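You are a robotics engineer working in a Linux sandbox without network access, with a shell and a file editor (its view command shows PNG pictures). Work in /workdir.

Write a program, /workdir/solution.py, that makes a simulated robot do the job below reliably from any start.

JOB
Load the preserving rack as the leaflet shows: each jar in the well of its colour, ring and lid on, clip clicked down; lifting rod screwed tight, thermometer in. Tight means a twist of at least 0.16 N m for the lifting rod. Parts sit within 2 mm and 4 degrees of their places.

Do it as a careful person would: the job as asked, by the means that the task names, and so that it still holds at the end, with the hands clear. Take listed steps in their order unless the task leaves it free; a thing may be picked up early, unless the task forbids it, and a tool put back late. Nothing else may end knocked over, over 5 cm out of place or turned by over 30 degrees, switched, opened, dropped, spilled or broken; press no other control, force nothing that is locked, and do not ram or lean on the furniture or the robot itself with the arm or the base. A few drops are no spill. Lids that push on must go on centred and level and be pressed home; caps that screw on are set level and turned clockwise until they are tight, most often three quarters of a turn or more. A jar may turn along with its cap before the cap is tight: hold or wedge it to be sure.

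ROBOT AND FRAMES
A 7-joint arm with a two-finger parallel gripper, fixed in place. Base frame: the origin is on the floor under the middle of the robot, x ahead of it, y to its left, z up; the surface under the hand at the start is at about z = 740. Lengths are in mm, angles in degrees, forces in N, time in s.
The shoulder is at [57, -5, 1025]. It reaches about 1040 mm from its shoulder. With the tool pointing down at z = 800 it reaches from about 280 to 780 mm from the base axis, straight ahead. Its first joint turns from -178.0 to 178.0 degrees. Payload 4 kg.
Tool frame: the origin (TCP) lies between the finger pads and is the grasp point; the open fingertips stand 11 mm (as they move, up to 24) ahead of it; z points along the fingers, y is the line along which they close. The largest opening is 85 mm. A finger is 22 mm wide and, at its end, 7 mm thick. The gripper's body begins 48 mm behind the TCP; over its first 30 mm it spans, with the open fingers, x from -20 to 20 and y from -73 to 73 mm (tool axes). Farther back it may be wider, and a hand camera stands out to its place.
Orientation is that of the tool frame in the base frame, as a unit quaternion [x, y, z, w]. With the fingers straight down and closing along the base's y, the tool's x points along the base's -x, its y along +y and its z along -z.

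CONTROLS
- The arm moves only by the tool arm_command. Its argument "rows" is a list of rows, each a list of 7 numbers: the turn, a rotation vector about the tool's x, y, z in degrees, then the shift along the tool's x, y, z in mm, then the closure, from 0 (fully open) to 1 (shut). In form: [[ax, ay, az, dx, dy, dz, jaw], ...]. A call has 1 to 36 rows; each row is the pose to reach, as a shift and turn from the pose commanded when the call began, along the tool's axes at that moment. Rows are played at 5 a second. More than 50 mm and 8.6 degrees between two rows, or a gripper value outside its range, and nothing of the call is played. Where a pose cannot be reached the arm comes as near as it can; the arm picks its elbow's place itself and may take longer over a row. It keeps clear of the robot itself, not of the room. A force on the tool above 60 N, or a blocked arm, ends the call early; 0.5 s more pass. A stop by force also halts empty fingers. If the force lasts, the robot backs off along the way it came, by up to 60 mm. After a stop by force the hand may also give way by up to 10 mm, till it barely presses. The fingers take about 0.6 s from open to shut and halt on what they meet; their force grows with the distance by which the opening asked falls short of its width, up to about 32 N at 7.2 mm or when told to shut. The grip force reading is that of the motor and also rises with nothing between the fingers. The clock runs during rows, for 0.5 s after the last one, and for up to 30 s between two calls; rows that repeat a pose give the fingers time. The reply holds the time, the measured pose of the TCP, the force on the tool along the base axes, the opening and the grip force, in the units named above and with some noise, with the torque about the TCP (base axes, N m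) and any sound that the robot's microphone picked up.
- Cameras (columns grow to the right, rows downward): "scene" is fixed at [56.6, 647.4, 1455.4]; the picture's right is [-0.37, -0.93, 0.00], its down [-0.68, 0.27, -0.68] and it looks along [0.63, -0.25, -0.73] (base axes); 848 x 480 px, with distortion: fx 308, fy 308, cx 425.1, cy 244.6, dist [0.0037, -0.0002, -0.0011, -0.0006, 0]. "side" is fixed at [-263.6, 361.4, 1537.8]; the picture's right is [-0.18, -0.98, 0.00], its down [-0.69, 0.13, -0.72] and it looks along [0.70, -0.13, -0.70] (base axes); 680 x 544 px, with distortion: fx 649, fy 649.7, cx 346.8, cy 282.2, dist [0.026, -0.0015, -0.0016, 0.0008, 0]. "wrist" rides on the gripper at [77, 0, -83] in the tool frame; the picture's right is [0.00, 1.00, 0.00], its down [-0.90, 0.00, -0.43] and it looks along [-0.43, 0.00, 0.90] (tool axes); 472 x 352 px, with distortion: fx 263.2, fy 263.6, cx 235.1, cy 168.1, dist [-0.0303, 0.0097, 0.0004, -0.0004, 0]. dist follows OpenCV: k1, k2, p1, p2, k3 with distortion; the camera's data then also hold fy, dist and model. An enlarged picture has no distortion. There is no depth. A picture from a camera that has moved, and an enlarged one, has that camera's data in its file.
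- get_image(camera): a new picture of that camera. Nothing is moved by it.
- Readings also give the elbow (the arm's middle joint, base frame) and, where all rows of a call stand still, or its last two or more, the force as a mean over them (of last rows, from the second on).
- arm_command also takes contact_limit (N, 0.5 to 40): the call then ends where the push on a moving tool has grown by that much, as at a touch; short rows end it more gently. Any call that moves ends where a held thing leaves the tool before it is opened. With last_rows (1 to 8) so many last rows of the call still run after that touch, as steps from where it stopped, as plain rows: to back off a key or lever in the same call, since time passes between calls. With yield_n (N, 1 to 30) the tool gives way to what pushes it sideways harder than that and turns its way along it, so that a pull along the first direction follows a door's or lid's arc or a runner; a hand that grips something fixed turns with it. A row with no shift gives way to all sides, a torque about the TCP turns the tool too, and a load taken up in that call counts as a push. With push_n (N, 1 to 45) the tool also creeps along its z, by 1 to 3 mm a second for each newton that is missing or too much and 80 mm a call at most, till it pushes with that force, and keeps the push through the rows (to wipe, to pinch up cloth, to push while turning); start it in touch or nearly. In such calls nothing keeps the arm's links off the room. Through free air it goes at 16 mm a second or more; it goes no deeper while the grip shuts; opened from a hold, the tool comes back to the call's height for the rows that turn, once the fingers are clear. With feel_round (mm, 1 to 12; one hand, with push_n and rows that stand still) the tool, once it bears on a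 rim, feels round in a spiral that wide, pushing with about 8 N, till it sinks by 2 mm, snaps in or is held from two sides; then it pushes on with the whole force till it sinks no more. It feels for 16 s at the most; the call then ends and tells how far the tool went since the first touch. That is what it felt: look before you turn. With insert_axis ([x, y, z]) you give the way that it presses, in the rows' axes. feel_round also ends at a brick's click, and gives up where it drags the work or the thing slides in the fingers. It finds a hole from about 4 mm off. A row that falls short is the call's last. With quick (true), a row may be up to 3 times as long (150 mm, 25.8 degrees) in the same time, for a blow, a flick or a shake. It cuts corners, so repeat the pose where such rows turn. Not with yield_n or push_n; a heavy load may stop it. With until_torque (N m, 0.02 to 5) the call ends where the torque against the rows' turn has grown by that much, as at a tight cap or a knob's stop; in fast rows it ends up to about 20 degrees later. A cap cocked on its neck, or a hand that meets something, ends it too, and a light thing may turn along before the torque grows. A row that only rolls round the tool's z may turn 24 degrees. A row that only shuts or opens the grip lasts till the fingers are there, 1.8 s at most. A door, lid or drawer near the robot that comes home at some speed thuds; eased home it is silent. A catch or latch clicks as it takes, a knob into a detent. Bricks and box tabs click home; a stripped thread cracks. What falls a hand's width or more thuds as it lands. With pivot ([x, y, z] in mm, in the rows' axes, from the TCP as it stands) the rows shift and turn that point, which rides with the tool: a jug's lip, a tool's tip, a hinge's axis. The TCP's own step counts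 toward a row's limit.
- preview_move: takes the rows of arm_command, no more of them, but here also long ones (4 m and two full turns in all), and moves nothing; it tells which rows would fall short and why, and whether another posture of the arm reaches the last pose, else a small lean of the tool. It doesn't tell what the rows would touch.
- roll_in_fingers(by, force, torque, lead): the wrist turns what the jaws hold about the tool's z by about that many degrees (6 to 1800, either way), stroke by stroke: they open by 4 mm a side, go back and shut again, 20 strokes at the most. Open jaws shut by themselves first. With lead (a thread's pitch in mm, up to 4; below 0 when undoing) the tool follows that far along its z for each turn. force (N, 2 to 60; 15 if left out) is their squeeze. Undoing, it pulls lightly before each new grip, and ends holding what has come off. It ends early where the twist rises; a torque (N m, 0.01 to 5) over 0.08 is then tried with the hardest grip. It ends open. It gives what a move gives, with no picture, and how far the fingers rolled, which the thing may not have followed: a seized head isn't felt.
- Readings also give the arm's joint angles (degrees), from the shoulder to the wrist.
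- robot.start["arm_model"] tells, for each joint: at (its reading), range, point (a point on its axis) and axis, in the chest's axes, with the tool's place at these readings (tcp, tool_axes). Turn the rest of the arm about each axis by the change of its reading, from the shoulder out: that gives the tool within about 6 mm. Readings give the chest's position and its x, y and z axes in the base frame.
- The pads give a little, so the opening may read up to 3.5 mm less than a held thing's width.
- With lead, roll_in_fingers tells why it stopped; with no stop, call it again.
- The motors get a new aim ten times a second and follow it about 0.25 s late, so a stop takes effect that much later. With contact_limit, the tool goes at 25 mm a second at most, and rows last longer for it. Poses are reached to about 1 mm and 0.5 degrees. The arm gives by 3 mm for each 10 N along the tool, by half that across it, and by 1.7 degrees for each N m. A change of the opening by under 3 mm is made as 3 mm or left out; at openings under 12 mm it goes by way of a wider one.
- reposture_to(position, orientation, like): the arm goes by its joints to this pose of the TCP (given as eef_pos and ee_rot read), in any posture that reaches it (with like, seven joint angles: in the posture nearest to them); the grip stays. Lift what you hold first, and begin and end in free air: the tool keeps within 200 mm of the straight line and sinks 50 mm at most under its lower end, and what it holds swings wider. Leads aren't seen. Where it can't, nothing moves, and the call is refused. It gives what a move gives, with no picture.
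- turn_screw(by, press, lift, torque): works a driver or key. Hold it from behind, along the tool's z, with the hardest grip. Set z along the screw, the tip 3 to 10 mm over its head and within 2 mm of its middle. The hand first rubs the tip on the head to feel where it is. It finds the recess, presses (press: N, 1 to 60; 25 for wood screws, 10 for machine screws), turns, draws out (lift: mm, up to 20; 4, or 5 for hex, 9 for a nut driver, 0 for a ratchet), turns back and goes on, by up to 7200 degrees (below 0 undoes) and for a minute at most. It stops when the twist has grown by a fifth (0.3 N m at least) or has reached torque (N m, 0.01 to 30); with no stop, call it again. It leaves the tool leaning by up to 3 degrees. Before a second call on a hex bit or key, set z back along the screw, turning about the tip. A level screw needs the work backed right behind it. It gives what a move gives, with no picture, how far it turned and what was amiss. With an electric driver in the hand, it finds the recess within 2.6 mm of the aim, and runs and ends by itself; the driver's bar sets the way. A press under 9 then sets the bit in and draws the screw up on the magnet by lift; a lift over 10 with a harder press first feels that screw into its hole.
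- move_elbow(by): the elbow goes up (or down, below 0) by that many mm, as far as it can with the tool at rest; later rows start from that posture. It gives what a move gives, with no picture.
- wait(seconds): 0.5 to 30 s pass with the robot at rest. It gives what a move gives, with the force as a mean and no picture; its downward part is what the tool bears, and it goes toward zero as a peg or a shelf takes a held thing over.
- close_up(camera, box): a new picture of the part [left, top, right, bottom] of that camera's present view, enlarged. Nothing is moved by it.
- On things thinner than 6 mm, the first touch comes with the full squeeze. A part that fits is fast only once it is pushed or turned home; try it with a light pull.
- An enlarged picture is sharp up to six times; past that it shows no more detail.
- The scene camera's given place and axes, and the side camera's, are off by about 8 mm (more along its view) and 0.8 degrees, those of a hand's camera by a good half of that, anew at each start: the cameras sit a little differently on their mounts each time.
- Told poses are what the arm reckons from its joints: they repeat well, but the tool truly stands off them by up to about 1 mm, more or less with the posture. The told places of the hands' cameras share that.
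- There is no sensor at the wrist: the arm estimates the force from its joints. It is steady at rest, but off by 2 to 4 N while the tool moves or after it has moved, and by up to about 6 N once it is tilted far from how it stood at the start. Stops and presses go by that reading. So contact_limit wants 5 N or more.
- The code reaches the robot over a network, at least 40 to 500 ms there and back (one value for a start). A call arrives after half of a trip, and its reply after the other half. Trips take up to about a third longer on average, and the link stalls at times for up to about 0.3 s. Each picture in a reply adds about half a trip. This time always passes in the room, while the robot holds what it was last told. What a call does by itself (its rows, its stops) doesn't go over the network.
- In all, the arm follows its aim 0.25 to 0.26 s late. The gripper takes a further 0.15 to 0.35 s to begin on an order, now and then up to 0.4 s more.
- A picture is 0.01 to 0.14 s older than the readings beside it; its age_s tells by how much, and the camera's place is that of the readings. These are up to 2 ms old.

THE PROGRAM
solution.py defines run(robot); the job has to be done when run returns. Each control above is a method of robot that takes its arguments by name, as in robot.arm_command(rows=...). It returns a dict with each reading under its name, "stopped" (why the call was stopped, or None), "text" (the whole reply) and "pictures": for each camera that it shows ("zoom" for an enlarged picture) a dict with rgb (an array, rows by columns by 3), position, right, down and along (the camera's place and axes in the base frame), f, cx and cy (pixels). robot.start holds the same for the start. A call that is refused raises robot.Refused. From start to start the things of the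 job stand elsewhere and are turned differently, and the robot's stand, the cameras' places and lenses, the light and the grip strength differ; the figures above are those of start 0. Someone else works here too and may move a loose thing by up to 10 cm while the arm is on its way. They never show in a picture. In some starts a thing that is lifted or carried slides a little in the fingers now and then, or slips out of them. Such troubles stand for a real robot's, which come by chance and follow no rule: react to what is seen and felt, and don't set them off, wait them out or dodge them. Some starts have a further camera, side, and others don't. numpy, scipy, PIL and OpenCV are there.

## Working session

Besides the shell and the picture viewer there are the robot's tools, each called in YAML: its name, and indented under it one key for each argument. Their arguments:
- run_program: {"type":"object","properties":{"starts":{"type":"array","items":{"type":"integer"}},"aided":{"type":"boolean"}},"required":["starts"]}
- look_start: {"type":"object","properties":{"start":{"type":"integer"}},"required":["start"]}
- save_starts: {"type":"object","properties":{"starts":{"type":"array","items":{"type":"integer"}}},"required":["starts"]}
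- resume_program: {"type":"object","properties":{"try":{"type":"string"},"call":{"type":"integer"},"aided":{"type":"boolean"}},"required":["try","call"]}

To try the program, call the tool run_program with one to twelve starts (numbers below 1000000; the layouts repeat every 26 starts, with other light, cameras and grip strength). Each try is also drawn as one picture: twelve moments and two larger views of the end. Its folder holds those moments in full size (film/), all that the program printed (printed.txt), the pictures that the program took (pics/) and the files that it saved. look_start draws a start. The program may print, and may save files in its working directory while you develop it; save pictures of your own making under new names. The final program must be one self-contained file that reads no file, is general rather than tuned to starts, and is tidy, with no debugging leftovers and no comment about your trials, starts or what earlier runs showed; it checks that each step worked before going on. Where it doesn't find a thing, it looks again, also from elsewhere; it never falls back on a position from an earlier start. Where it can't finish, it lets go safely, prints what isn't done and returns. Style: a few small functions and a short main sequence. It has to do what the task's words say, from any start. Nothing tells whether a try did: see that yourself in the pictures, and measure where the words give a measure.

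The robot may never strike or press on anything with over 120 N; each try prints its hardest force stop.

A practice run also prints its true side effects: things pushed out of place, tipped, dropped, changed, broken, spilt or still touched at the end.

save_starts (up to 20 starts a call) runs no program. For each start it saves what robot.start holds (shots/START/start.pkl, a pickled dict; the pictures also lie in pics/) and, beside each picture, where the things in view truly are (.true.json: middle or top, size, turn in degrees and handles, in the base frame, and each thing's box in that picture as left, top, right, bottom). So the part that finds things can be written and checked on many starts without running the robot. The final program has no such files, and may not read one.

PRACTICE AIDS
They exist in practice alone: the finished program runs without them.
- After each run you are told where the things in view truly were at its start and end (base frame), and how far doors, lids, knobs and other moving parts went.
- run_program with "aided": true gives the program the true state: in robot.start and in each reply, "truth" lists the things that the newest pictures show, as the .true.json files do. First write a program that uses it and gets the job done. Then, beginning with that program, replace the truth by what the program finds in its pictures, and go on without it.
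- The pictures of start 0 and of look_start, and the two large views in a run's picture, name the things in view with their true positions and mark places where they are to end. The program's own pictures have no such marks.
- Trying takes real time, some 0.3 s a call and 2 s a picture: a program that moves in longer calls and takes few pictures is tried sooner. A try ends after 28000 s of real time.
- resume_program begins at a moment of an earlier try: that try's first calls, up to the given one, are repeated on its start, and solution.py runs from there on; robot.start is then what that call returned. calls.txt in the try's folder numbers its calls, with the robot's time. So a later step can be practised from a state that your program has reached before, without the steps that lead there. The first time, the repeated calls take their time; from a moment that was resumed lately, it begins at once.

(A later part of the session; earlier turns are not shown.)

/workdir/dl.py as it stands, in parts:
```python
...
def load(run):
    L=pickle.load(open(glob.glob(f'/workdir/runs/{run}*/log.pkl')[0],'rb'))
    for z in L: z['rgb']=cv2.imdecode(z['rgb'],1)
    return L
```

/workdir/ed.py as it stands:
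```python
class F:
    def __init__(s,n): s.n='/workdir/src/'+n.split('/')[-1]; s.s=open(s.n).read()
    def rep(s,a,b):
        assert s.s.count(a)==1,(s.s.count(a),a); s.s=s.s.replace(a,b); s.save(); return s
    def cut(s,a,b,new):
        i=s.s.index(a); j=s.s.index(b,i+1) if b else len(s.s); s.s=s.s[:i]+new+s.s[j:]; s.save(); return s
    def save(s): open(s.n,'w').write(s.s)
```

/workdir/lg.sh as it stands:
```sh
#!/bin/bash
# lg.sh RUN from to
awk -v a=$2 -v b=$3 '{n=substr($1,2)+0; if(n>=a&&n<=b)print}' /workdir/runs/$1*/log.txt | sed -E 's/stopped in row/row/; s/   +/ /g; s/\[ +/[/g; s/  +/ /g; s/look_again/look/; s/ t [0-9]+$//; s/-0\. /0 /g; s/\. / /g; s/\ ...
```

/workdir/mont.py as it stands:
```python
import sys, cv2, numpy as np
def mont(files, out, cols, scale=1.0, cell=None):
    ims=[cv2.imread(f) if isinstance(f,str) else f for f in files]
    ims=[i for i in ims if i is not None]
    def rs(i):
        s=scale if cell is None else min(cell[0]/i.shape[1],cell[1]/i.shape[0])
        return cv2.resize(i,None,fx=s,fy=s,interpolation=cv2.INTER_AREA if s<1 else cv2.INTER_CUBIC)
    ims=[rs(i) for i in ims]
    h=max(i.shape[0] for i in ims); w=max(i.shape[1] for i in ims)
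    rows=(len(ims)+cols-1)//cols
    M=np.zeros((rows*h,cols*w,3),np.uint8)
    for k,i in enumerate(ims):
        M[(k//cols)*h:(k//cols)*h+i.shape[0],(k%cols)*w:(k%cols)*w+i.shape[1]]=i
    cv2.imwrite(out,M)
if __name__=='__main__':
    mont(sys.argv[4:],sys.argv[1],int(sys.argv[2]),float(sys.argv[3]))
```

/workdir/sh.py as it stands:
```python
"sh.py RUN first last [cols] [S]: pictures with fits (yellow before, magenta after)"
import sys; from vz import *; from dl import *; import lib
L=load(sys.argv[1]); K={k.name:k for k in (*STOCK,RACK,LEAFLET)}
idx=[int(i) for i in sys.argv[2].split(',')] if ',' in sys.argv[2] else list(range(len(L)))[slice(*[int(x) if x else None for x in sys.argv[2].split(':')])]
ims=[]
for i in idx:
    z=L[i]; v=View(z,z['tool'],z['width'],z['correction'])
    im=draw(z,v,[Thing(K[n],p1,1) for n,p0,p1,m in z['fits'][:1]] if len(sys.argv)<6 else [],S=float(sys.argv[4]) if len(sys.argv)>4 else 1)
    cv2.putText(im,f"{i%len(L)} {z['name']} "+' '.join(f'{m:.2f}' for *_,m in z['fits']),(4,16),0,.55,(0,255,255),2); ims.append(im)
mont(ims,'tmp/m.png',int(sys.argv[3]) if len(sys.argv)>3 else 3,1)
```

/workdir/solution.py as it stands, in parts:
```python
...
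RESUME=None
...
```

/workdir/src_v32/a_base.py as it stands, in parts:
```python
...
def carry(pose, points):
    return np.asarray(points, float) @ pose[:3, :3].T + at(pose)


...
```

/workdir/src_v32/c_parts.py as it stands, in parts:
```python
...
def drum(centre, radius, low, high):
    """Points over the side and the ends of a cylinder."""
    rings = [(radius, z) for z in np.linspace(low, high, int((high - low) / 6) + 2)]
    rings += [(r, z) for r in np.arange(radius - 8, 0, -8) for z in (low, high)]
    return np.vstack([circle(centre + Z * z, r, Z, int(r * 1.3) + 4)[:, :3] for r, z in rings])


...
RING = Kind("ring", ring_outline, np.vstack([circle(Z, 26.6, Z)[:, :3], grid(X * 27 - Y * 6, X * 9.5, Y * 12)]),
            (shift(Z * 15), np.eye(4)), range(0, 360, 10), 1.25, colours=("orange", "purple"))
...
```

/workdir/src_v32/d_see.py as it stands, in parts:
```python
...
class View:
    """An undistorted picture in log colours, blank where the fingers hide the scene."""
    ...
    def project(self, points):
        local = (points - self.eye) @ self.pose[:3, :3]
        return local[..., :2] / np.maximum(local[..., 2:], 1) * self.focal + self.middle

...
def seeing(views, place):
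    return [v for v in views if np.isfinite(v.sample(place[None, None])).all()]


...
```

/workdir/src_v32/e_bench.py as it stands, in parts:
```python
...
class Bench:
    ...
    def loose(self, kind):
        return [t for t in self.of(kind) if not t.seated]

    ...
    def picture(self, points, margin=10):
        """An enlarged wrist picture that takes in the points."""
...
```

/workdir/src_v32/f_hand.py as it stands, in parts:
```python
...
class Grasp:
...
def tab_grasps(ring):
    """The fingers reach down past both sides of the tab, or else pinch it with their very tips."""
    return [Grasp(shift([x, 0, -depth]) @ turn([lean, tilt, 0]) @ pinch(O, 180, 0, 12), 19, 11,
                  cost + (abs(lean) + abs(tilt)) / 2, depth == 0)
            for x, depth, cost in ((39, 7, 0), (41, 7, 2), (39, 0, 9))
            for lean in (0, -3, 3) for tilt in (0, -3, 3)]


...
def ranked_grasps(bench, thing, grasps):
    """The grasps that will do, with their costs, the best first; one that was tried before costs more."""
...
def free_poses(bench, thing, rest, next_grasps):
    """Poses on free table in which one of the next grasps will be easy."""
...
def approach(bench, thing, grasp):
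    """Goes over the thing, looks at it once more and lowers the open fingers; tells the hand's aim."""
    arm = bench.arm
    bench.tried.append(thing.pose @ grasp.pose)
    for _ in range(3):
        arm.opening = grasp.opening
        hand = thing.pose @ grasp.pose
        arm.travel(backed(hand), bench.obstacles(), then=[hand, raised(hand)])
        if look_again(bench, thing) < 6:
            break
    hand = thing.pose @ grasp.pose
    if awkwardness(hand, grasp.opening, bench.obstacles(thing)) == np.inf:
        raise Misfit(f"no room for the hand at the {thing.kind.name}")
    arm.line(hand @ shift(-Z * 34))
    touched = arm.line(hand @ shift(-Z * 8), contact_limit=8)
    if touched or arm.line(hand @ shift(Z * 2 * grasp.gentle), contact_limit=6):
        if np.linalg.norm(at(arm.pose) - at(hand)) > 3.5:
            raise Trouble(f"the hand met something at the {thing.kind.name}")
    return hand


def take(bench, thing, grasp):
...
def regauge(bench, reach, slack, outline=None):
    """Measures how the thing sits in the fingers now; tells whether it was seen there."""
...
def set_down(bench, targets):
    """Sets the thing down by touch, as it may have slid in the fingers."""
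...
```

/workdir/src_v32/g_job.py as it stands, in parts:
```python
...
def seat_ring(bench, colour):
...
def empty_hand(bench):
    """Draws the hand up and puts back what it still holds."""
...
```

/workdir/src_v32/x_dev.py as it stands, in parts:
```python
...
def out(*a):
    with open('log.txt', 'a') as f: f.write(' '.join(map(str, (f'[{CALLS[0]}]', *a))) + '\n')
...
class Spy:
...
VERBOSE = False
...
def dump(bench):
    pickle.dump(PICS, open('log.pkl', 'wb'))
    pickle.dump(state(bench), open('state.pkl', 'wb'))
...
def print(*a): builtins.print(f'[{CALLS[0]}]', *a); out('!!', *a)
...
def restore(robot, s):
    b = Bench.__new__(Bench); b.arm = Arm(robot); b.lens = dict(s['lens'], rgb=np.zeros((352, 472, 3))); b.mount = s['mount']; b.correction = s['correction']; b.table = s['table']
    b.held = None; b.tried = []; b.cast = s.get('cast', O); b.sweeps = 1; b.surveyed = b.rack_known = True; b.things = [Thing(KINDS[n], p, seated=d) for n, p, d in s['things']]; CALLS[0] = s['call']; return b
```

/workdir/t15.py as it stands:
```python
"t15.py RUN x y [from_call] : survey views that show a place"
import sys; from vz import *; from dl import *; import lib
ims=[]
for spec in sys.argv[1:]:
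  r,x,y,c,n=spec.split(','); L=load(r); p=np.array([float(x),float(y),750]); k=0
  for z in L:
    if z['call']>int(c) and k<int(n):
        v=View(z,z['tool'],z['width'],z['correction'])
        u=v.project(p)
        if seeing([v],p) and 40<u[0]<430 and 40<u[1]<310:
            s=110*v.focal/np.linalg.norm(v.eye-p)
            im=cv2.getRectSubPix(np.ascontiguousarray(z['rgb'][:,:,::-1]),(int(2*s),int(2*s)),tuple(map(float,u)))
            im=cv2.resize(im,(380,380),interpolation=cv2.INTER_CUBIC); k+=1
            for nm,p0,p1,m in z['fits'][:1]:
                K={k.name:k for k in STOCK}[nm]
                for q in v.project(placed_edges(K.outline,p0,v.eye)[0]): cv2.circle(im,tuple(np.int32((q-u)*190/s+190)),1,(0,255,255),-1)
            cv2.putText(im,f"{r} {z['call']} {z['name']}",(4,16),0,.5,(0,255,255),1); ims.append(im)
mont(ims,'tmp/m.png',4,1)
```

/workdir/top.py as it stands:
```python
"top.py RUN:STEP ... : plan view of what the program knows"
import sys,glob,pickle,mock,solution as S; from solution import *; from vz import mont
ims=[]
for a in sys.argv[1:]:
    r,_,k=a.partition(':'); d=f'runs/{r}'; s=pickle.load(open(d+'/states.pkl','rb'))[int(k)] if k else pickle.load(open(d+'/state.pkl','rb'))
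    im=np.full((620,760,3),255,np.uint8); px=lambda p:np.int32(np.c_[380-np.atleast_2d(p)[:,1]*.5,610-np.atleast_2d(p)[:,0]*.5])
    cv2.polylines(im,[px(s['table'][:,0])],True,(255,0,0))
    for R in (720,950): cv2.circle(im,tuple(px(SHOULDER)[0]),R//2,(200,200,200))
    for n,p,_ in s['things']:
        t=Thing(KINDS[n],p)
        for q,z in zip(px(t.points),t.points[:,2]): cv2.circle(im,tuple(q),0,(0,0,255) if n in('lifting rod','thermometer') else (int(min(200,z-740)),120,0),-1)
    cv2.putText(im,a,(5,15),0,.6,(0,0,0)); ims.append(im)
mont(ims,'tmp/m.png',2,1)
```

```bash
cd /workdir && python t15.py 032_start22,375,220,150,3 032_start26,500,370,592,3 032_start32,853,366,628,2 && ./lg.sh 032_start14 590 1080 | cut -c1-190 | grep -v found
```

```text
[591] arm_ [257.3, 438.2, 765.3] F [2.4, -1.1, -0.4] w 61.2 row 2: TOUCH 
[591] lower [480 66 764 -50 2 88] err [-0.2 0.4 0.9] [-0.1 -0.3 -0.1]
[593] approach clip polar [480 64 794 0 0 -0] open 32 cost 0.0
[596] look #169 clip m 0.98 d [0.6 0.4 0 ] [0 0 0.2] [272.1 431.6 759 ] yaw 64.0 tilt 0.0 
[601] width 16.0
[604] rackcheck #170 n 121 plain 0.99
[607] arm_ [494.8, 287.3, 850.6] F [1.3, -1.6, 0.2] w 16.0 row 2: TOUCH 
[607] lower [521 33 845 0 0 -78] err [0.2 -0.2 5.2] [0.2 -0.3 0.1]
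[607] !! seat_clip: the clip does not go over the lid
[613] arm_ [272.1, 431.7, 798.4] F [2.1, -1.2, -1.6] w 16.0 row 2: TOUCH 
[613] lower [481 64 794 0 0 0] err [0.1 0.2 4 ] [0 -0.2 0 ]
[616] repo [259.1, 403.7, 1030.1] F [2.1, -2.9, -0.7] w 32.0 [62.5, 20.4, -1.7, 84.2, 0.8, 75.5, -0.8]
[820] approach clip polar [479 64 796 0 -10 0] open 32 cost 1.2
[823] look #239 clip m 0.96 d [-0.2 -0.2 0 ] [0 0 0.1] [272 431.4 759 ] yaw 64.0 tilt 0.0 
[823] look #239 clip m 0.95 d [0.1 0.1 0 ] [0 0 -0.1] [272 431.5 759 ] yaw 64.0 tilt 0.0 
[828] width 16.0
[831] rackcheck #240 n 99 plain 0.95
[834] arm_ [493.6, 288.3, 852.4] F [0.3, -1.9, 0.4] w 16.0 row 2: TOUCH 
[834] lower [521 34 847 -10 -2 -79] err [0.1 -0.3 4.9] [-0.3 -0.2 -0.1]
[834] !! seat_clip: the clip does not go over the lid
[840] arm_ [271.5, 430.0, 800.0] F [0.9, -2.0, 0.6] w 16.0 row 2: TOUCH 
[840] lower [479 64 796 0 -10 -0] err [0.2 0 3.5] [0 -0.2 -0.1]
[843] repo [259.3, 404.2, 1030.0] F [1.2, -1.8, -2.4] w 31.6 [62.6, 20.5, -1.6, 84.1, 0.8, 75.5, -0.8]
[1053] approach clip polar [481 64 794 0 0 -0] open 32 cost 0.0
[1056] look #311 clip m 0.97 d [0.1 0.2 0 ] [0 0 -0] [271.8 431.7 759 ] yaw -116.2 tilt 0.0 
[1056] look #311 clip m 0.95 d [0 -0.1 0 ] [0 0 -0] [271.8 431.7 759 ] yaw -116.2 tilt 0.0 
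[1061] width 16.0
[1064] rackcheck #312 n 121 plain 0.99
[1067] arm_ [495.3, 287.5, 846.6] F [-0.5, -2.5, -0.1] w 16.0 row 2: TOUCH 
[1067] lower [521 33 845 0 0 -78] err [0.3 0.4 1.1] [0 0.1 0.2]
[1071] arm_ [495.6, 287.5, 845.2] F [-1.5, -1.2, 21.2] w 16.0 heard: snap 
[1074] STEP 7 seat_ring green
[1074] !! seat_ring: no ring can be taken
[1076] repo [436.1, 247.9, 1030.1] F [1.6, -1.4, -1.4] w 32.0 [32.6, 20.2, -0.7, 84.5, 0.1, 75.0, 0.0]
```

View /workdir/tmp/m.png

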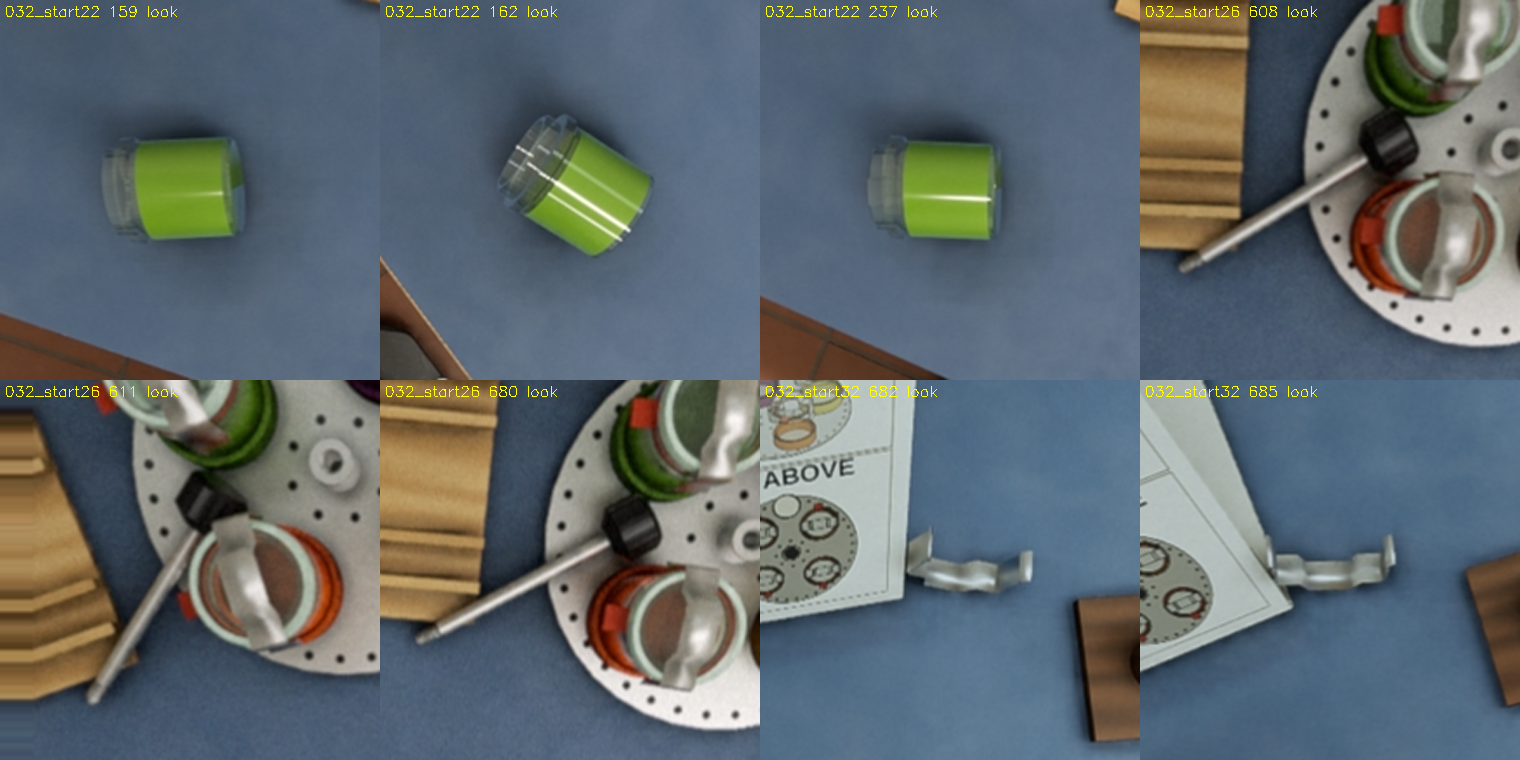

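```bash
cd /workdir && python top.py 032_start32 && cp tmp/m.png tmp/a.png && python t15.py 032_start14,400,505,253,1 032_start14,400,505,1076,2 032_start32,565,494,316,1 && python -c "
from PIL import Image
a=Image.open('tmp/a.png').crop((0,0,760,420)); b=Image.open('tmp/m.png'); c=Image.new('RGB',(b.width,b.height+a.height)); c.paste(b,(0,0)); c.paste(a,(0,b.height)); c.save('tmp/m.png')"; ./lg.sh 032_start14 240 253; ./lg.sh 032_start23 372 390; ./lg.sh 032_start23 470 486;  ./lg.sh 032_start23 590 606; ./lg.sh 032_start25 228 241; ./lg.sh 032_start17 515 528
```

```text
[242] cast [0.07, -0.01, -0.07] correction [0.6 3.3 1.8] [0.07, -0.21, 0.43]
[242] rack [494.7 353.9 740 ] yaw 45.0 tilt 0.0 m 0.77 v0 TRUE [495.0, 354.0, 766.0]
[242] leaflet [557.6 587.7 740 ] yaw 52.9 tilt 0.0 m 0.57 v4 
[242] ring board [390.1 577.2 740 ] yaw 136.9 tilt 0.0 m 0.98 v5 
[242] stand [809.4 259.2 740 ] yaw 135.0 tilt 0.0 m 0.96 v5 
[242] purple jar [252.8 510 740 ] yaw -0.0 tilt 0.0 m 0.64 v5 TRUE [253.0, 509.0, 772.0]
[242] green jar [322.7 291.6 740 ] yaw 0.0 tilt 0.0 m 0.64 v4 TRUE [323.0, 291.0, 772.0]
[242] orange jar [332.1 408.6 740 ] yaw -0.0 tilt 0.0 m 0.78 v3 TRUE [332.0, 408.0, 772.0]
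[242] yellow jar [213.7 658.7 740 ] yaw 0.0 tilt 0.0 m 0.93 v5 TRUE [214.0, 658.0, 772.0]
[242] lifting rod [572.9 237.5 755.8] yaw 105.0 tilt 84.5 m 0.88 v4 
[242] ring [450.8 579.3 755 ] yaw -42.9 tilt 0.0 m 0.82 v3 TRUE [455.0, 575.0, 756.0]
[242] ring [381.3 644.3 755 ] yaw -43.7 tilt 0.0 m 0.76 v4 TRUE [386.0, 640.0, 756.0]
[242] ring [392 516.5 755 ] yaw -44.0 tilt 0.0 m 0.76 v5 TRUE [396.0, 512.0, 756.0]
[242] ring [322.6 581.4 755 ] yaw -43.8 tilt 0.0 m 0.76 v3 TRUE [327.0, 577.0, 756.0]
[242] lid [686.4 106.2 740 ] yaw -0.0 tilt 0.0 m 0.91 v5 TRUE [687.0, 106.0, 746.0]
[242] lid [500.7 136.8 740 ] yaw 0.0 tilt 0.0 m 0.89 v3 TRUE [501.0, 136.0, 746.0]
[242] lid [546 50.2 740 ] yaw 0.0 tilt 0.0 m 0.88 v2 TRUE [546.0, 50.0, 746.0] 
[242] lid [404.2 212.8 740 ] yaw -0.0 tilt 0.0 m 0.85 v3 TRUE [405.0, 212.0, 746.0]
[242] clip [744 46.2 748 ] yaw 46.1 tilt 90.0 m 1.00 v3 TRUE [745.0, 45.0, 748.0] 
[242] clip [925.4 106.1 748 ] yaw -73.2 tilt 90.0 m 0.98 v3 
[242] clip [739.9 393 748 ] yaw 135.2 tilt 90.0 m 0.98 v5 TRUE [741.0, 393.0, 748.0]
[242] clip [666.9 212 748 ] yaw -44.5 tilt 90.0 m 0.93 v4 
[242] thermometer [572.7 238.6 759.5] yaw 104.7 tilt 84.9 m 0.50 v2 
[242] STEP 0 seat_jar purple
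[242] approach purple jar polar [545 69 792 0 0 6] open 74 cost 0.0
[245] look #80 purple jar m 0.60 d [0.3 0.4 0 ] [0 0 -0] [253.1 510.4 740 ] yaw -0.0 tilt 0.0 TRUE [253.0, 509.0, 772.0] yaw -131.0 tilt 0 z [740.0, 804.0]
[245] look #80 purple jar m 0.58 d [-0.1 -0.2 0 ] [0 0 -0] [253 510.3 740 ] yaw -0.0 tilt 0.0 
[250] width 53.6
[252] arm_ [423.1, 460.3, 849.4] F [1.7, -1.3, -0.3] w 0.0 row 7: the held thing left the tool 
[252] !! seat_jar: the purple jar did not arrive
[374] look #77 lid m 0.84 d [-0.5 0 0 ] [0 0 0] [654.8 -88.1 740 ] yaw 0.0 tilt 0.0 TRUE [655.0, -88.0, 746.0] yaw -4.0 tilt 0 z [740.0, 752.0]
[374] look #77 lid m 0.89 d [0.2 0 0 ] [0 0 0] [655 -88.2 740 ] yaw 0.0 tilt 0.0 
[379] width 52.8
[382] rackcheck #78 n 120 plain 0.99
[385] arm_ [488.2, 349.4, 833.5] F [-0.5, 0.0, -1.1] w 52.8 row 1: TOUCH 
[385] lower [551 39 828 0 0 5] err [0.8 0.8 5.5] [-0.2 0.1 0.3]
[385] !! seat_lid: the lid does not go on
[388] arm_ [632.0, 106.2, 844.8] F [-1.4, 0.1, -1.5] w 4.0 row 11: the held thing left the tool 
[388] !! seat_lid: the lid did not arrive
[390] repo [502.0, 82.0, 1030.3] F [-0.9, -1.0, 0.8] w 0.0 [10.4, 20.2, 0.0, 84.5, 0.1, 75.3, 0.0]
[473] width 53.6
[476] rackcheck #105 n 106 plain 0.98
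[479] arm_ [486.8, 348.3, 832.2] F [-1.3, -1.9, 0.5] w 53.2 row 1: TOUCH 
[479] lower [551 39 828 0 0 -10] err [-0.3 -0.1 4.2] [0 -0.1 -0.1]
[479] !! seat_lid: the lid does not go on
[485] arm_ [612.6, 161.2, 766.9] F [-0.8, 1.3, 0.7] w 53.2 row 2: TOUCH 
[485] lower [575 16 763 0 0 -16] err [1 0.2 3.9] [0 0 -0.2]
[593] width 53.2
[596] rackcheck #136 n 111 plain 0.99
[599] arm_ [552.4, 280.8, 832.1] F [-1.2, 1.1, -0.2] w 53.2 row 1: TOUCH 
[599] lower [567 30 829 0 0 -1] err [0 0.2 3.3] [-0.2 0.5 0.2]
[599] !! seat_lid: the lid does not go on
[605] arm_ [729.1, 23.5, 766.9] F [-2.3, -0.7, 0.0] w 52.8 row 2: TOUCH 
[605] lower [668 2 764 0 0 -2] err [1.2 0.5 3.1] [0.1 0 -0.3]
[232] look #55 lid m 0.90 d [-1 1.2 0 ] [0 0 -0] [454.1 -197.4 805 ] yaw 14.0 tilt 0.0 TRUE [454.0, -199.0, 811.0] yaw -52.0 tilt 0 z [805.0, 817.0]
[232] STEP 6 seat_clip orange
[232] approach clip polar [603 -64 763 44 -10 77] open 76 cost 0.0
[235] look #56 clip m 0.95 d [0.6 -0.9 0 ] [0 0 -0.1] [331.4 -540.6 748 ] yaw -77.3 tilt 90.0 
[235] look #56 clip m 0.86 d [-0.2 0.3 0 ] [0 0 -0] [331.7 -540.3 748 ] yaw -77.3 tilt 90.0 
[240] !! seat_clip: the fingers missed the clip
[516] arm_ [566.4, -114.8, 845.0] F [-1.4, 0.5, 21.8] w 16.1 heard: snap 
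[519] STEP 15 seat_clip yellow
[519] approach clip polar [705 -45 761 0 0 -107] open 76 cost 0.0
[522] look #94 clip m 0.64 d [0.2 1.2 0 ] [0 0 0.2] [557.4 -498.4 748 ] yaw 118.0 tilt 90.0 TRUE [559.0, -498.0, 748.0] yaw 118.0 tilt 90 z [740.0, 756.0]
[522] look #94 clip m 0.76 d [-0.1 -0.5 0 ] [0 0 0.1] [557.9 -498.2 748 ] yaw 118.1 tilt 90.0 
[527] !! seat_clip: the fingers missed the clip
```

View /workdir/tmp/m.png

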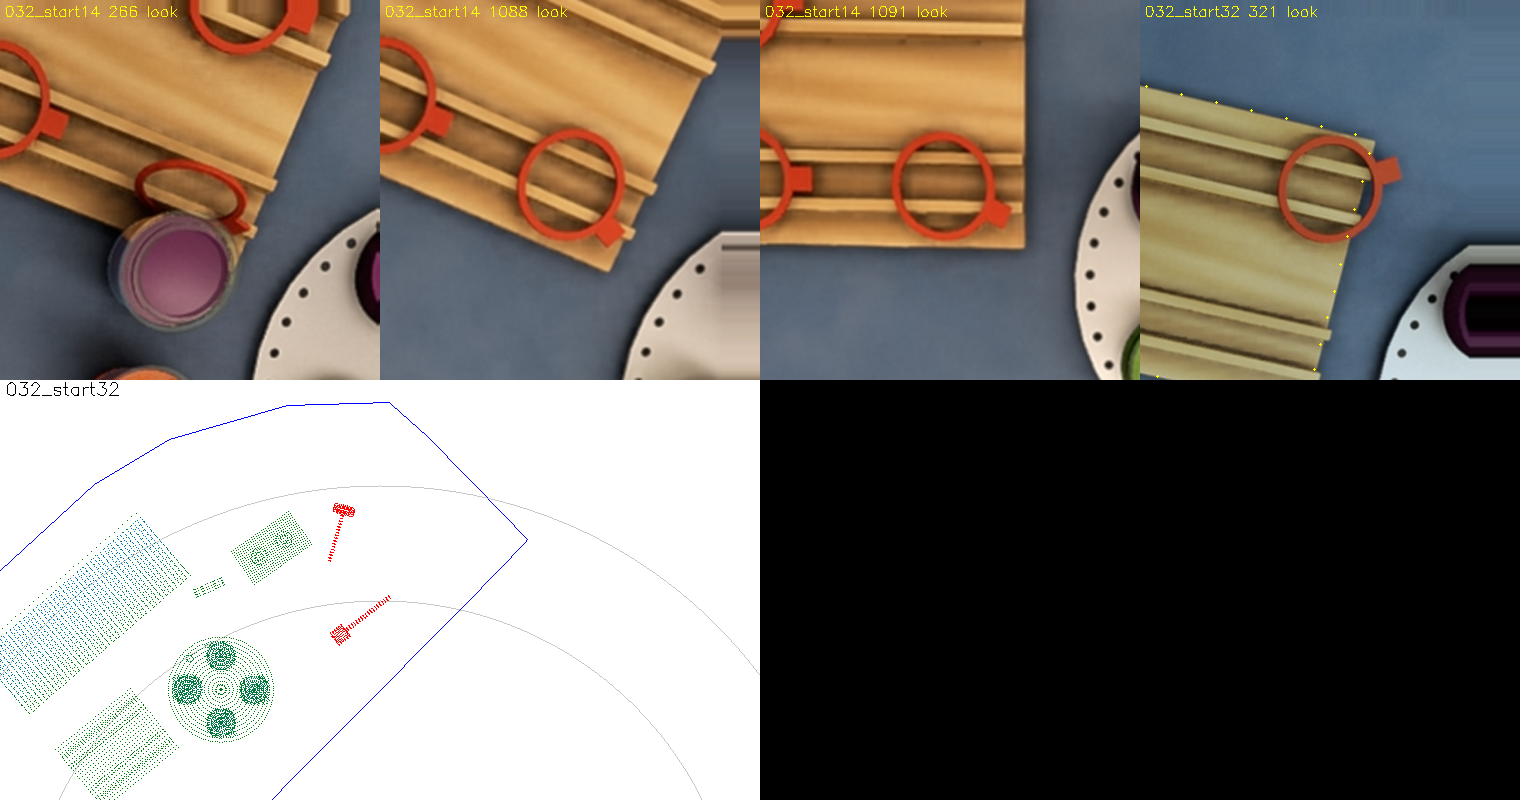

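```bash
cd /workdir && cat vz.py; ./lg.sh 032_start25 241 330 | grep "found clip"; ./lg.sh 032_start17 527 620 | grep "found clip"; python - <<'E'
from vz import *; from dl import *
L=load('032_start22'); ims=[]
for z in L:
    if 150<z['call']<1000 and len(ims)<18:
        v=View(z,z['tool'],z['width'],z['correction']); t=[t for t in z['truth'] if 'green' in t['name']]
        p=np.array(t[0]['centre']) if t else np.array([374,220,766.]); u=v.project(p)
        if seeing([v],p) and 40<u[0]<430 and 40<u[1]<310:
            s=55*v.focal/np.linalg.norm(v.eye-p)
            im=cv2.resize(cv2.getRectSubPix(np.ascontiguousarray(z['rgb'][:,:,::-1]),(int(2*s),int(2*s)),tuple(map(float,u))),(250,250),interpolation=cv2.INTER_CUBIC)
            cv2.putText(im,f"{z['call']} {z['name']}",(4,16),0,.5,(0,255,255),1); ims.append(im)
mont(ims,'tmp/m.png',6,1)
E
```

```text
import cv2,numpy as np
from lib import *
from mont import mont
np.set_printoptions(suppress=True,precision=2,linewidth=200)
def draw(z,v,things,outline=None,S=2):
    im=cv2.resize(np.ascontiguousarray(z['rgb'][:,:,::-1]),None,fx=S,fy=S,interpolation=cv2.INTER_CUBIC)
    for t in things:
        p,n,_=placed_edges(outline or t.kind.outline,t.pose,v.eye)
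        for u in (v.project(p)+.5)*S-.5:
            if abs(u).max()<5000: cv2.circle(im,(int(u[0]*8),int(u[1]*8)),10,(255,0,255) if t.match>.6 else (0,255,255),-1,cv2.LINE_AA,3)
    return im
[323] found clip True 406,-442:1.00 513,-512:0.98 655,-265:0.98 364,-629:0.96
[607] found clip True 538,-553:0.99
```

View /workdir/tmp/m.png

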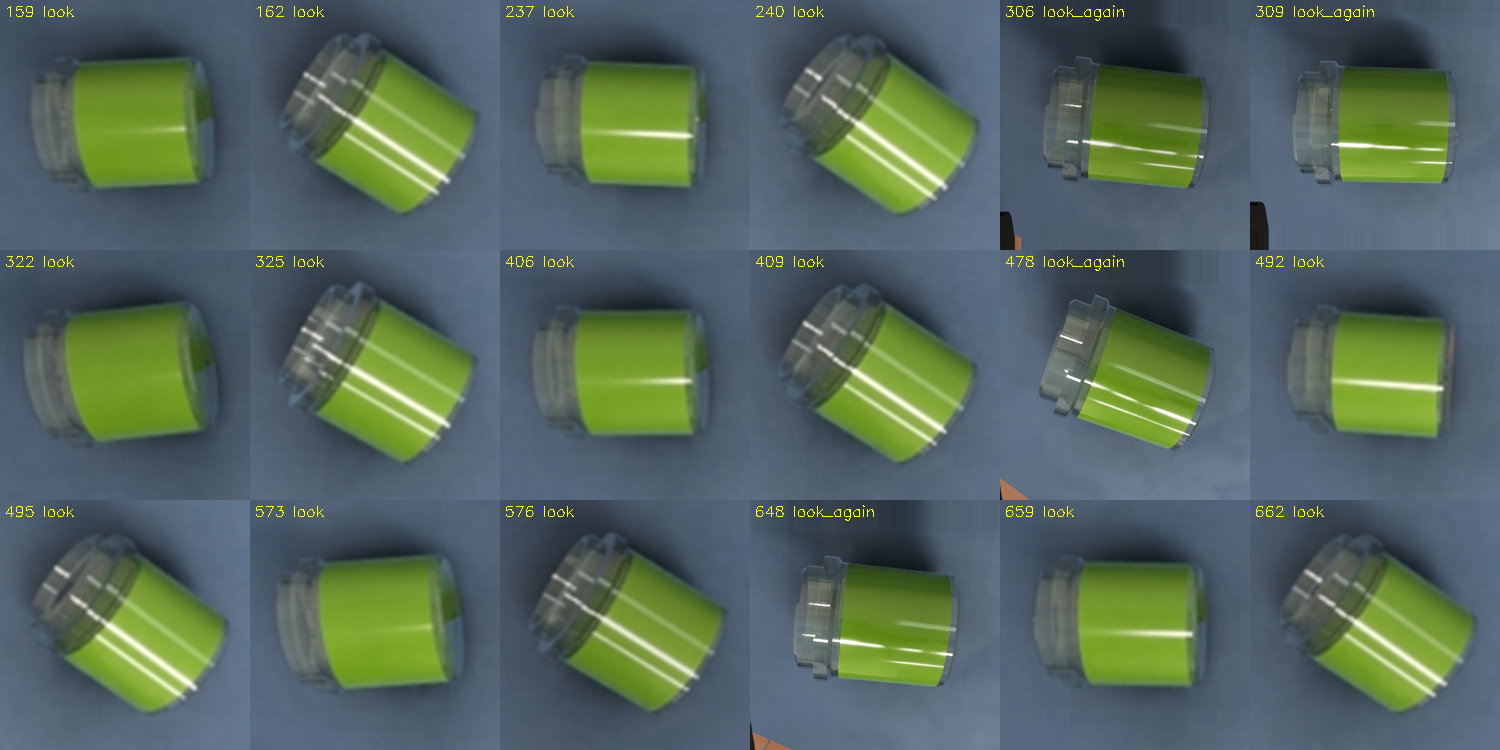

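```bash
cd /workdir && cat xp.py; python - <<'E'
from ed import F
f=F('f_hand.py')
f.rep("for x, depth, cost in ((39, 7, 0), (41, 7, 2), (39, 0, 9))","for x, depth, cost in ((39, 7, 0), (41, 7, 2), (36, -1.8, 9))").rep("cost + (abs(lean) + abs(tilt)) / 2, depth == 0)","cost + (abs(lean) + abs(tilt)) / 2, depth < 0)").rep("Z * 2 * grasp.gentle","Z * 4 * grasp.gentle")
E
cat > src/x_t.py <<'E'
def run(robot):
    global VERBOSE
    bench = restore(Spy(robot), RESUME); arm = bench.arm; VERBOSE = True
    try:
        for colour in ('green', 'purple'):
            try: seat_ring(bench, colour)
            except Trouble as e: print(e); bench.picture(carry(arm.pose, drum(O, 50, 0, 10))); empty_hand(bench)
        ring = bench.loose(RING)[0]
        g = ranked_grasps(bench, ring, tab_grasps(ring))[0][1]
        take(bench, ring, g); regauge(bench, 5, (4, 0.4, 3, 0.7, 5, 0.7))
        set_down(bench, free_poses(bench, ring, RING.rests[1], lambda r: [Grasp(g.pose, 19, 11)]))
        seat_ring(bench, 'yellow')
    except Exception: out(traceback.format_exc())
    dump(bench)
E
python xp.py 032_start14 7
```

```text
import sys,os,pickle,glob,base64
os.system('./mk.sh src/x_dev.py src/x_t.py')
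d=glob.glob(f'runs/{sys.argv[1]}*')[0]; s=pickle.load(open(d+'/states.pkl','rb'))[int(sys.argv[2])]
open('solution.py','a').write(f"import base64\nRESUME=pickle.loads(base64.b64decode({base64.b64encode(pickle.dumps(s))}))\n"); print(d,s['call'])
runs/032_start14 1074
```

```bash
cd /workdir && python xp.py 032_start24 4
```

```text
runs/032_start24 177
```

resume_program:
  try: "032_start24"
  call: 177
  aided: true

```text
start 24: the program ran to its end; ended at 378 s after 72 calls; force stops 0; side effects: none; picture: runs/033_start24/film.png
truly, at the start (base frame, mm): preserving rack middle [513.0, 325.0, 766.0], turned 55.0 degrees; green baby food jar middle [132.0, 541.0, 772.0], turned 55.0 degrees; rubber sealing ring middle [265.0, 558.0, 756.0], turned 45.0 degrees; glass jar lid middle [474.0, 105.0, 746.0], turned 169.0 degrees; orange baby food jar middle [214.0, 302.0, 772.0], turned 83.0 degrees; rubber sealing ring middle [333.0, 491.0, 756.0], turned 45.0 degrees; glass jar lid middle [528.0, 43.0, 746.0], turned -132.0 degrees; yellow baby food jar middle [295.0, 410.0, 772.0], turned -157.0 degrees; rubber sealing ring middle [326.0, 619.0, 756.0], turned 45.0 degrees; glass jar lid middle [298.0, 257.0, 746.0], turned -120.0 degrees; purple baby food jar middle [165.0, 424.0, 772.0], turned 118.0 degrees; rubber sealing ring middle [393.0, 551.0, 756.0], turned 45.0 degrees; glass jar lid middle [656.0, 3.0, 746.0], turned 49.0 degrees; preserving thermometer middle [605.0, -66.0, 752.0], turned -142.0 degrees; spring clip middle [580.0, 130.0, 748.0], turned 57.0 degrees; spring clip middle [891.0, 156.0, 748.0], turned 47.0 degrees
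truly, at the end (base frame, mm): preserving rack middle [513.0, 325.0, 766.0], turned 55.0 degrees; green baby food jar middle [524.0, 260.0, 779.0], turned -10.0 degrees; rubber sealing ring middle [265.0, 558.0, 756.0], turned 45.0 degrees; glass jar lid middle [474.0, 105.0, 746.0], turned 169.0 degrees; orange baby food jar middle [578.0, 337.0, 779.0], turned 48.0 degrees; rubber sealing ring middle [332.0, 491.0, 756.0], turned 45.0 degrees; glass jar lid middle [528.0, 43.0, 746.0], turned -132.0 degrees; yellow baby food jar middle [501.0, 391.0, 779.0], turned 168.0 degrees; rubber sealing ring middle [497.0, 394.0, 804.0], turned -125.0 degrees; glass jar lid middle [298.0, 257.0, 746.0], turned -120.0 degrees; purple baby food jar middle [448.0, 315.0, 779.0], turned 83.0 degrees; rubber sealing ring middle [444.0, 318.0, 804.0], turned -125.0 degrees; glass jar lid middle [656.0, 3.0, 746.0], turned 49.0 degrees; preserving thermometer middle [605.0, -66.0, 752.0], turned -142.0 degrees; spring clip middle [580.0, 130.0, 748.0], turned 57.0 degrees; spring clip middle [891.0, 156.0, 748.0], turned 47.0 degrees
[195] the ring does not sit right
```

```bash
cd /workdir && ./lg.sh 033_start24 0 999 | grep -v "arm_.*w 19\.\|arm_.*w 18\." | cut -c1-190; python sh.py 033_start24 0:12 4 0.8
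```

```text
[177] approach ring polar [638 56 781 0 0 79] open 19 cost 9.0
[180] look #0 ring m 0.91 d [0.8 0.2 0 ] [0 0 -0.5] [389.4 555.6 755 ] yaw -45.3 tilt 0.0 TRUE [393.0, 551.0, 756.0] yaw 45.0 tilt 0 z [755.0, 757.0]
[184] arm_ [414.4, 530.2, 779.1] F [-1.5, -0.7, 4.6] w 11.9 
[185] arm_ [415.1, 529.6, 847.6] F [-1.2, 0.9, -0.3] w 11.9 
[185] width 11.9
[187] arm_ [553.4, 239.4, 871.1] F [-1.9, 1.5, -1.4] w 11.9 
[188] rackcheck #1 n 109 plain 1.00
[189] regauge #2 ring m 0.75 d [2.9 0.1 -1.1] [0 1.8 0.2] [521.6 262 849.5] yaw -35.3 tilt 2.1 TRUE [526.0, 258.0, 849.0] yaw 56.0 tilt 2 z [847.0, 851.0]
[190] arm_ [554.3, 238.3, 848.1] F [-1.4, 1.2, 0.1] w 11.9 
[191] arm_ [555.4, 237.6, 836.9] F [-0.4, 0.8, 2.0] w 11.9 
[192] arm_ [555.2, 237.7, 826.9] F [-1.4, 1.3, 2.4] w 11.9 
[195] look #3 ring m 1.00 d [0.9 -0.2 3.8] [0.7 7.1 0.4] [524.8 259.2 807.7] yaw -34.9 tilt 7.2 TRUE [530.0, 256.0, 808.0] yaw 55.0 tilt 10 z [801.0, 815.0]
[195] !! the ring does not sit right
[197] approach ring polar [551 25 820 7 3 120] open 19 cost 0.0
[200] look #5 ring m 1.00 d [0.2 0.1 0 ] [0 0 -0.2] [525.1 259.2 807.7] yaw -35.1 tilt 7.2 TRUE [530.0, 256.0, 808.0] yaw 55.0 tilt 10 z [801.0, 815.0]
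[204] arm_ [558.8, 235.7, 820.9] F [0.1, 1.2, 1.0] w 11.9 
[205] arm_ [558.3, 235.3, 890.9] F [-0.6, 2.5, -3.0] w 11.9 
[205] width 11.9
[207] arm_ [415.1, 336.5, 866.3] F [0.8, 0.6, 0.2] w 11.9 
[208] rackcheck #6 n 100 plain 1.00
[209] regauge #7 ring m 0.73 d [-0.1 0.2 0.7] [-0.3 3 0.4] [447 313.9 849.4] yaw 144.8 tilt 2.9 TRUE [443.0, 317.0, 849.0] yaw -125.0 tilt 3 z [846.0, 853.0]
[210] arm_ [415.6, 336.7, 843.3] F [-0.3, 2.6, 1.3] w 11.9 
[211] arm_ [415.8, 335.2, 833.1] F [-1.7, 1.8, 1.7] w 11.9 
[212] arm_ [416.1, 337.1, 823.1] F [-0.9, 1.3, 2.3] w 11.9 
[215] look #8 ring m 0.98 d [-0.3 -0.2 1.2] [0.6 -0.1 0.2] [447.7 315.1 805.5] yaw 145.1 tilt 0.3 TRUE [444.0, 318.0, 804.0] yaw -125.0 tilt 0 z [803.0, 805.0]
[215] approach ring polar [663 64 781 0 0 71] open 19 cost 9.0
[218] look #9 ring m 0.95 d [0.7 0.3 0 ] [0 0 -0.2] [322 622.8 755 ] yaw -45.3 tilt 0.0 TRUE [326.0, 619.0, 756.0] yaw 45.0 tilt 0 z [755.0, 757.0]
[222] arm_ [347.5, 598.1, 779.2] F [0.1, 0.2, 3.5] w 11.9 
[223] arm_ [346.9, 598.0, 846.8] F [-0.8, 0.6, -2.7] w 11.9 
[223] width 11.9
[224] regauge #10 ring m 0.75 d [2.6 0.3 -1.2] [-0.2 6.3 0.6] [319.9 626 827.9] yaw -45.7 tilt 6.4 TRUE [324.0, 621.0, 827.0] yaw 45.0 tilt 6 z [822.0, 832.0]
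[226] arm_ [85.9, 493.5, 809.7] F [-0.1, 1.9, 0.0] w 11.9 
[227] arm_ [85.7, 493.1, 793.5] F [-0.3, 1.5, -0.1] w 11.9 
[228] arm_ [86.4, 493.2, 786.4] F [-0.9, 2.0, 1.7] w 11.9 
[229] arm_ [85.5, 492.8, 765.5] F [-2.0, 1.7, 1.5] w 11.9 row 2: TOUCH 
[229] lower [493 87 763 0 6 1] err [-0.3 0 2.4] [0.3 -0.1 0.2]
[231] approach ring polar [494 87 766 0 0 -0] open 19 cost 9.0
[234] look #11 ring m 0.75 d [0.4 -0.8 0 ] [0 0 0.3] [86.8 528.9 740 ] yaw -92.7 tilt 0.0 TRUE [87.0, 523.0, 741.0] yaw -3.0 tilt 0 z [740.0, 742.0]
[238] arm_ [84.9, 493.2, 764.2] F [-1.4, 0.8, 4.9] w 11.9 
[239] arm_ [84.7, 493.5, 831.8] F [-1.7, 1.8, -1.0] w 11.9 
[239] width 11.9
[241] arm_ [472.2, 410.3, 871.7] F [-1.8, 2.0, 0.0] w 11.9 
[242] rackcheck #12 n 109 plain 1.00
[243] regauge #13 ring m 0.75 d [2.5 0.2 -1.6] [-0.2 0.4 0.4] [503.1 387.8 849.2] yaw 144.4 tilt 0.4 TRUE [499.0, 391.0, 849.0] yaw -125.0 tilt 1 z [847.0, 851.0]
[244] arm_ [469.9, 412.8, 847.1] F [-0.2, 1.2, 1.7] w 11.9 
[245] arm_ [470.1, 413.3, 836.5] F [-0.5, 0.4, 1.0] w 11.9 
[246] arm_ [469.7, 412.9, 827.3] F [-0.8, 1.6, 1.9] w 11.9 
[249] look #14 ring m 0.99 d [-0.5 0 0.9] [-0.6 -0.5 -0.2] [501.4 390.6 805.9] yaw 144.8 tilt 0.8 TRUE [497.0, 394.0, 804.0] yaw -125.0 tilt 0 z [803.0, 805.0]
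```

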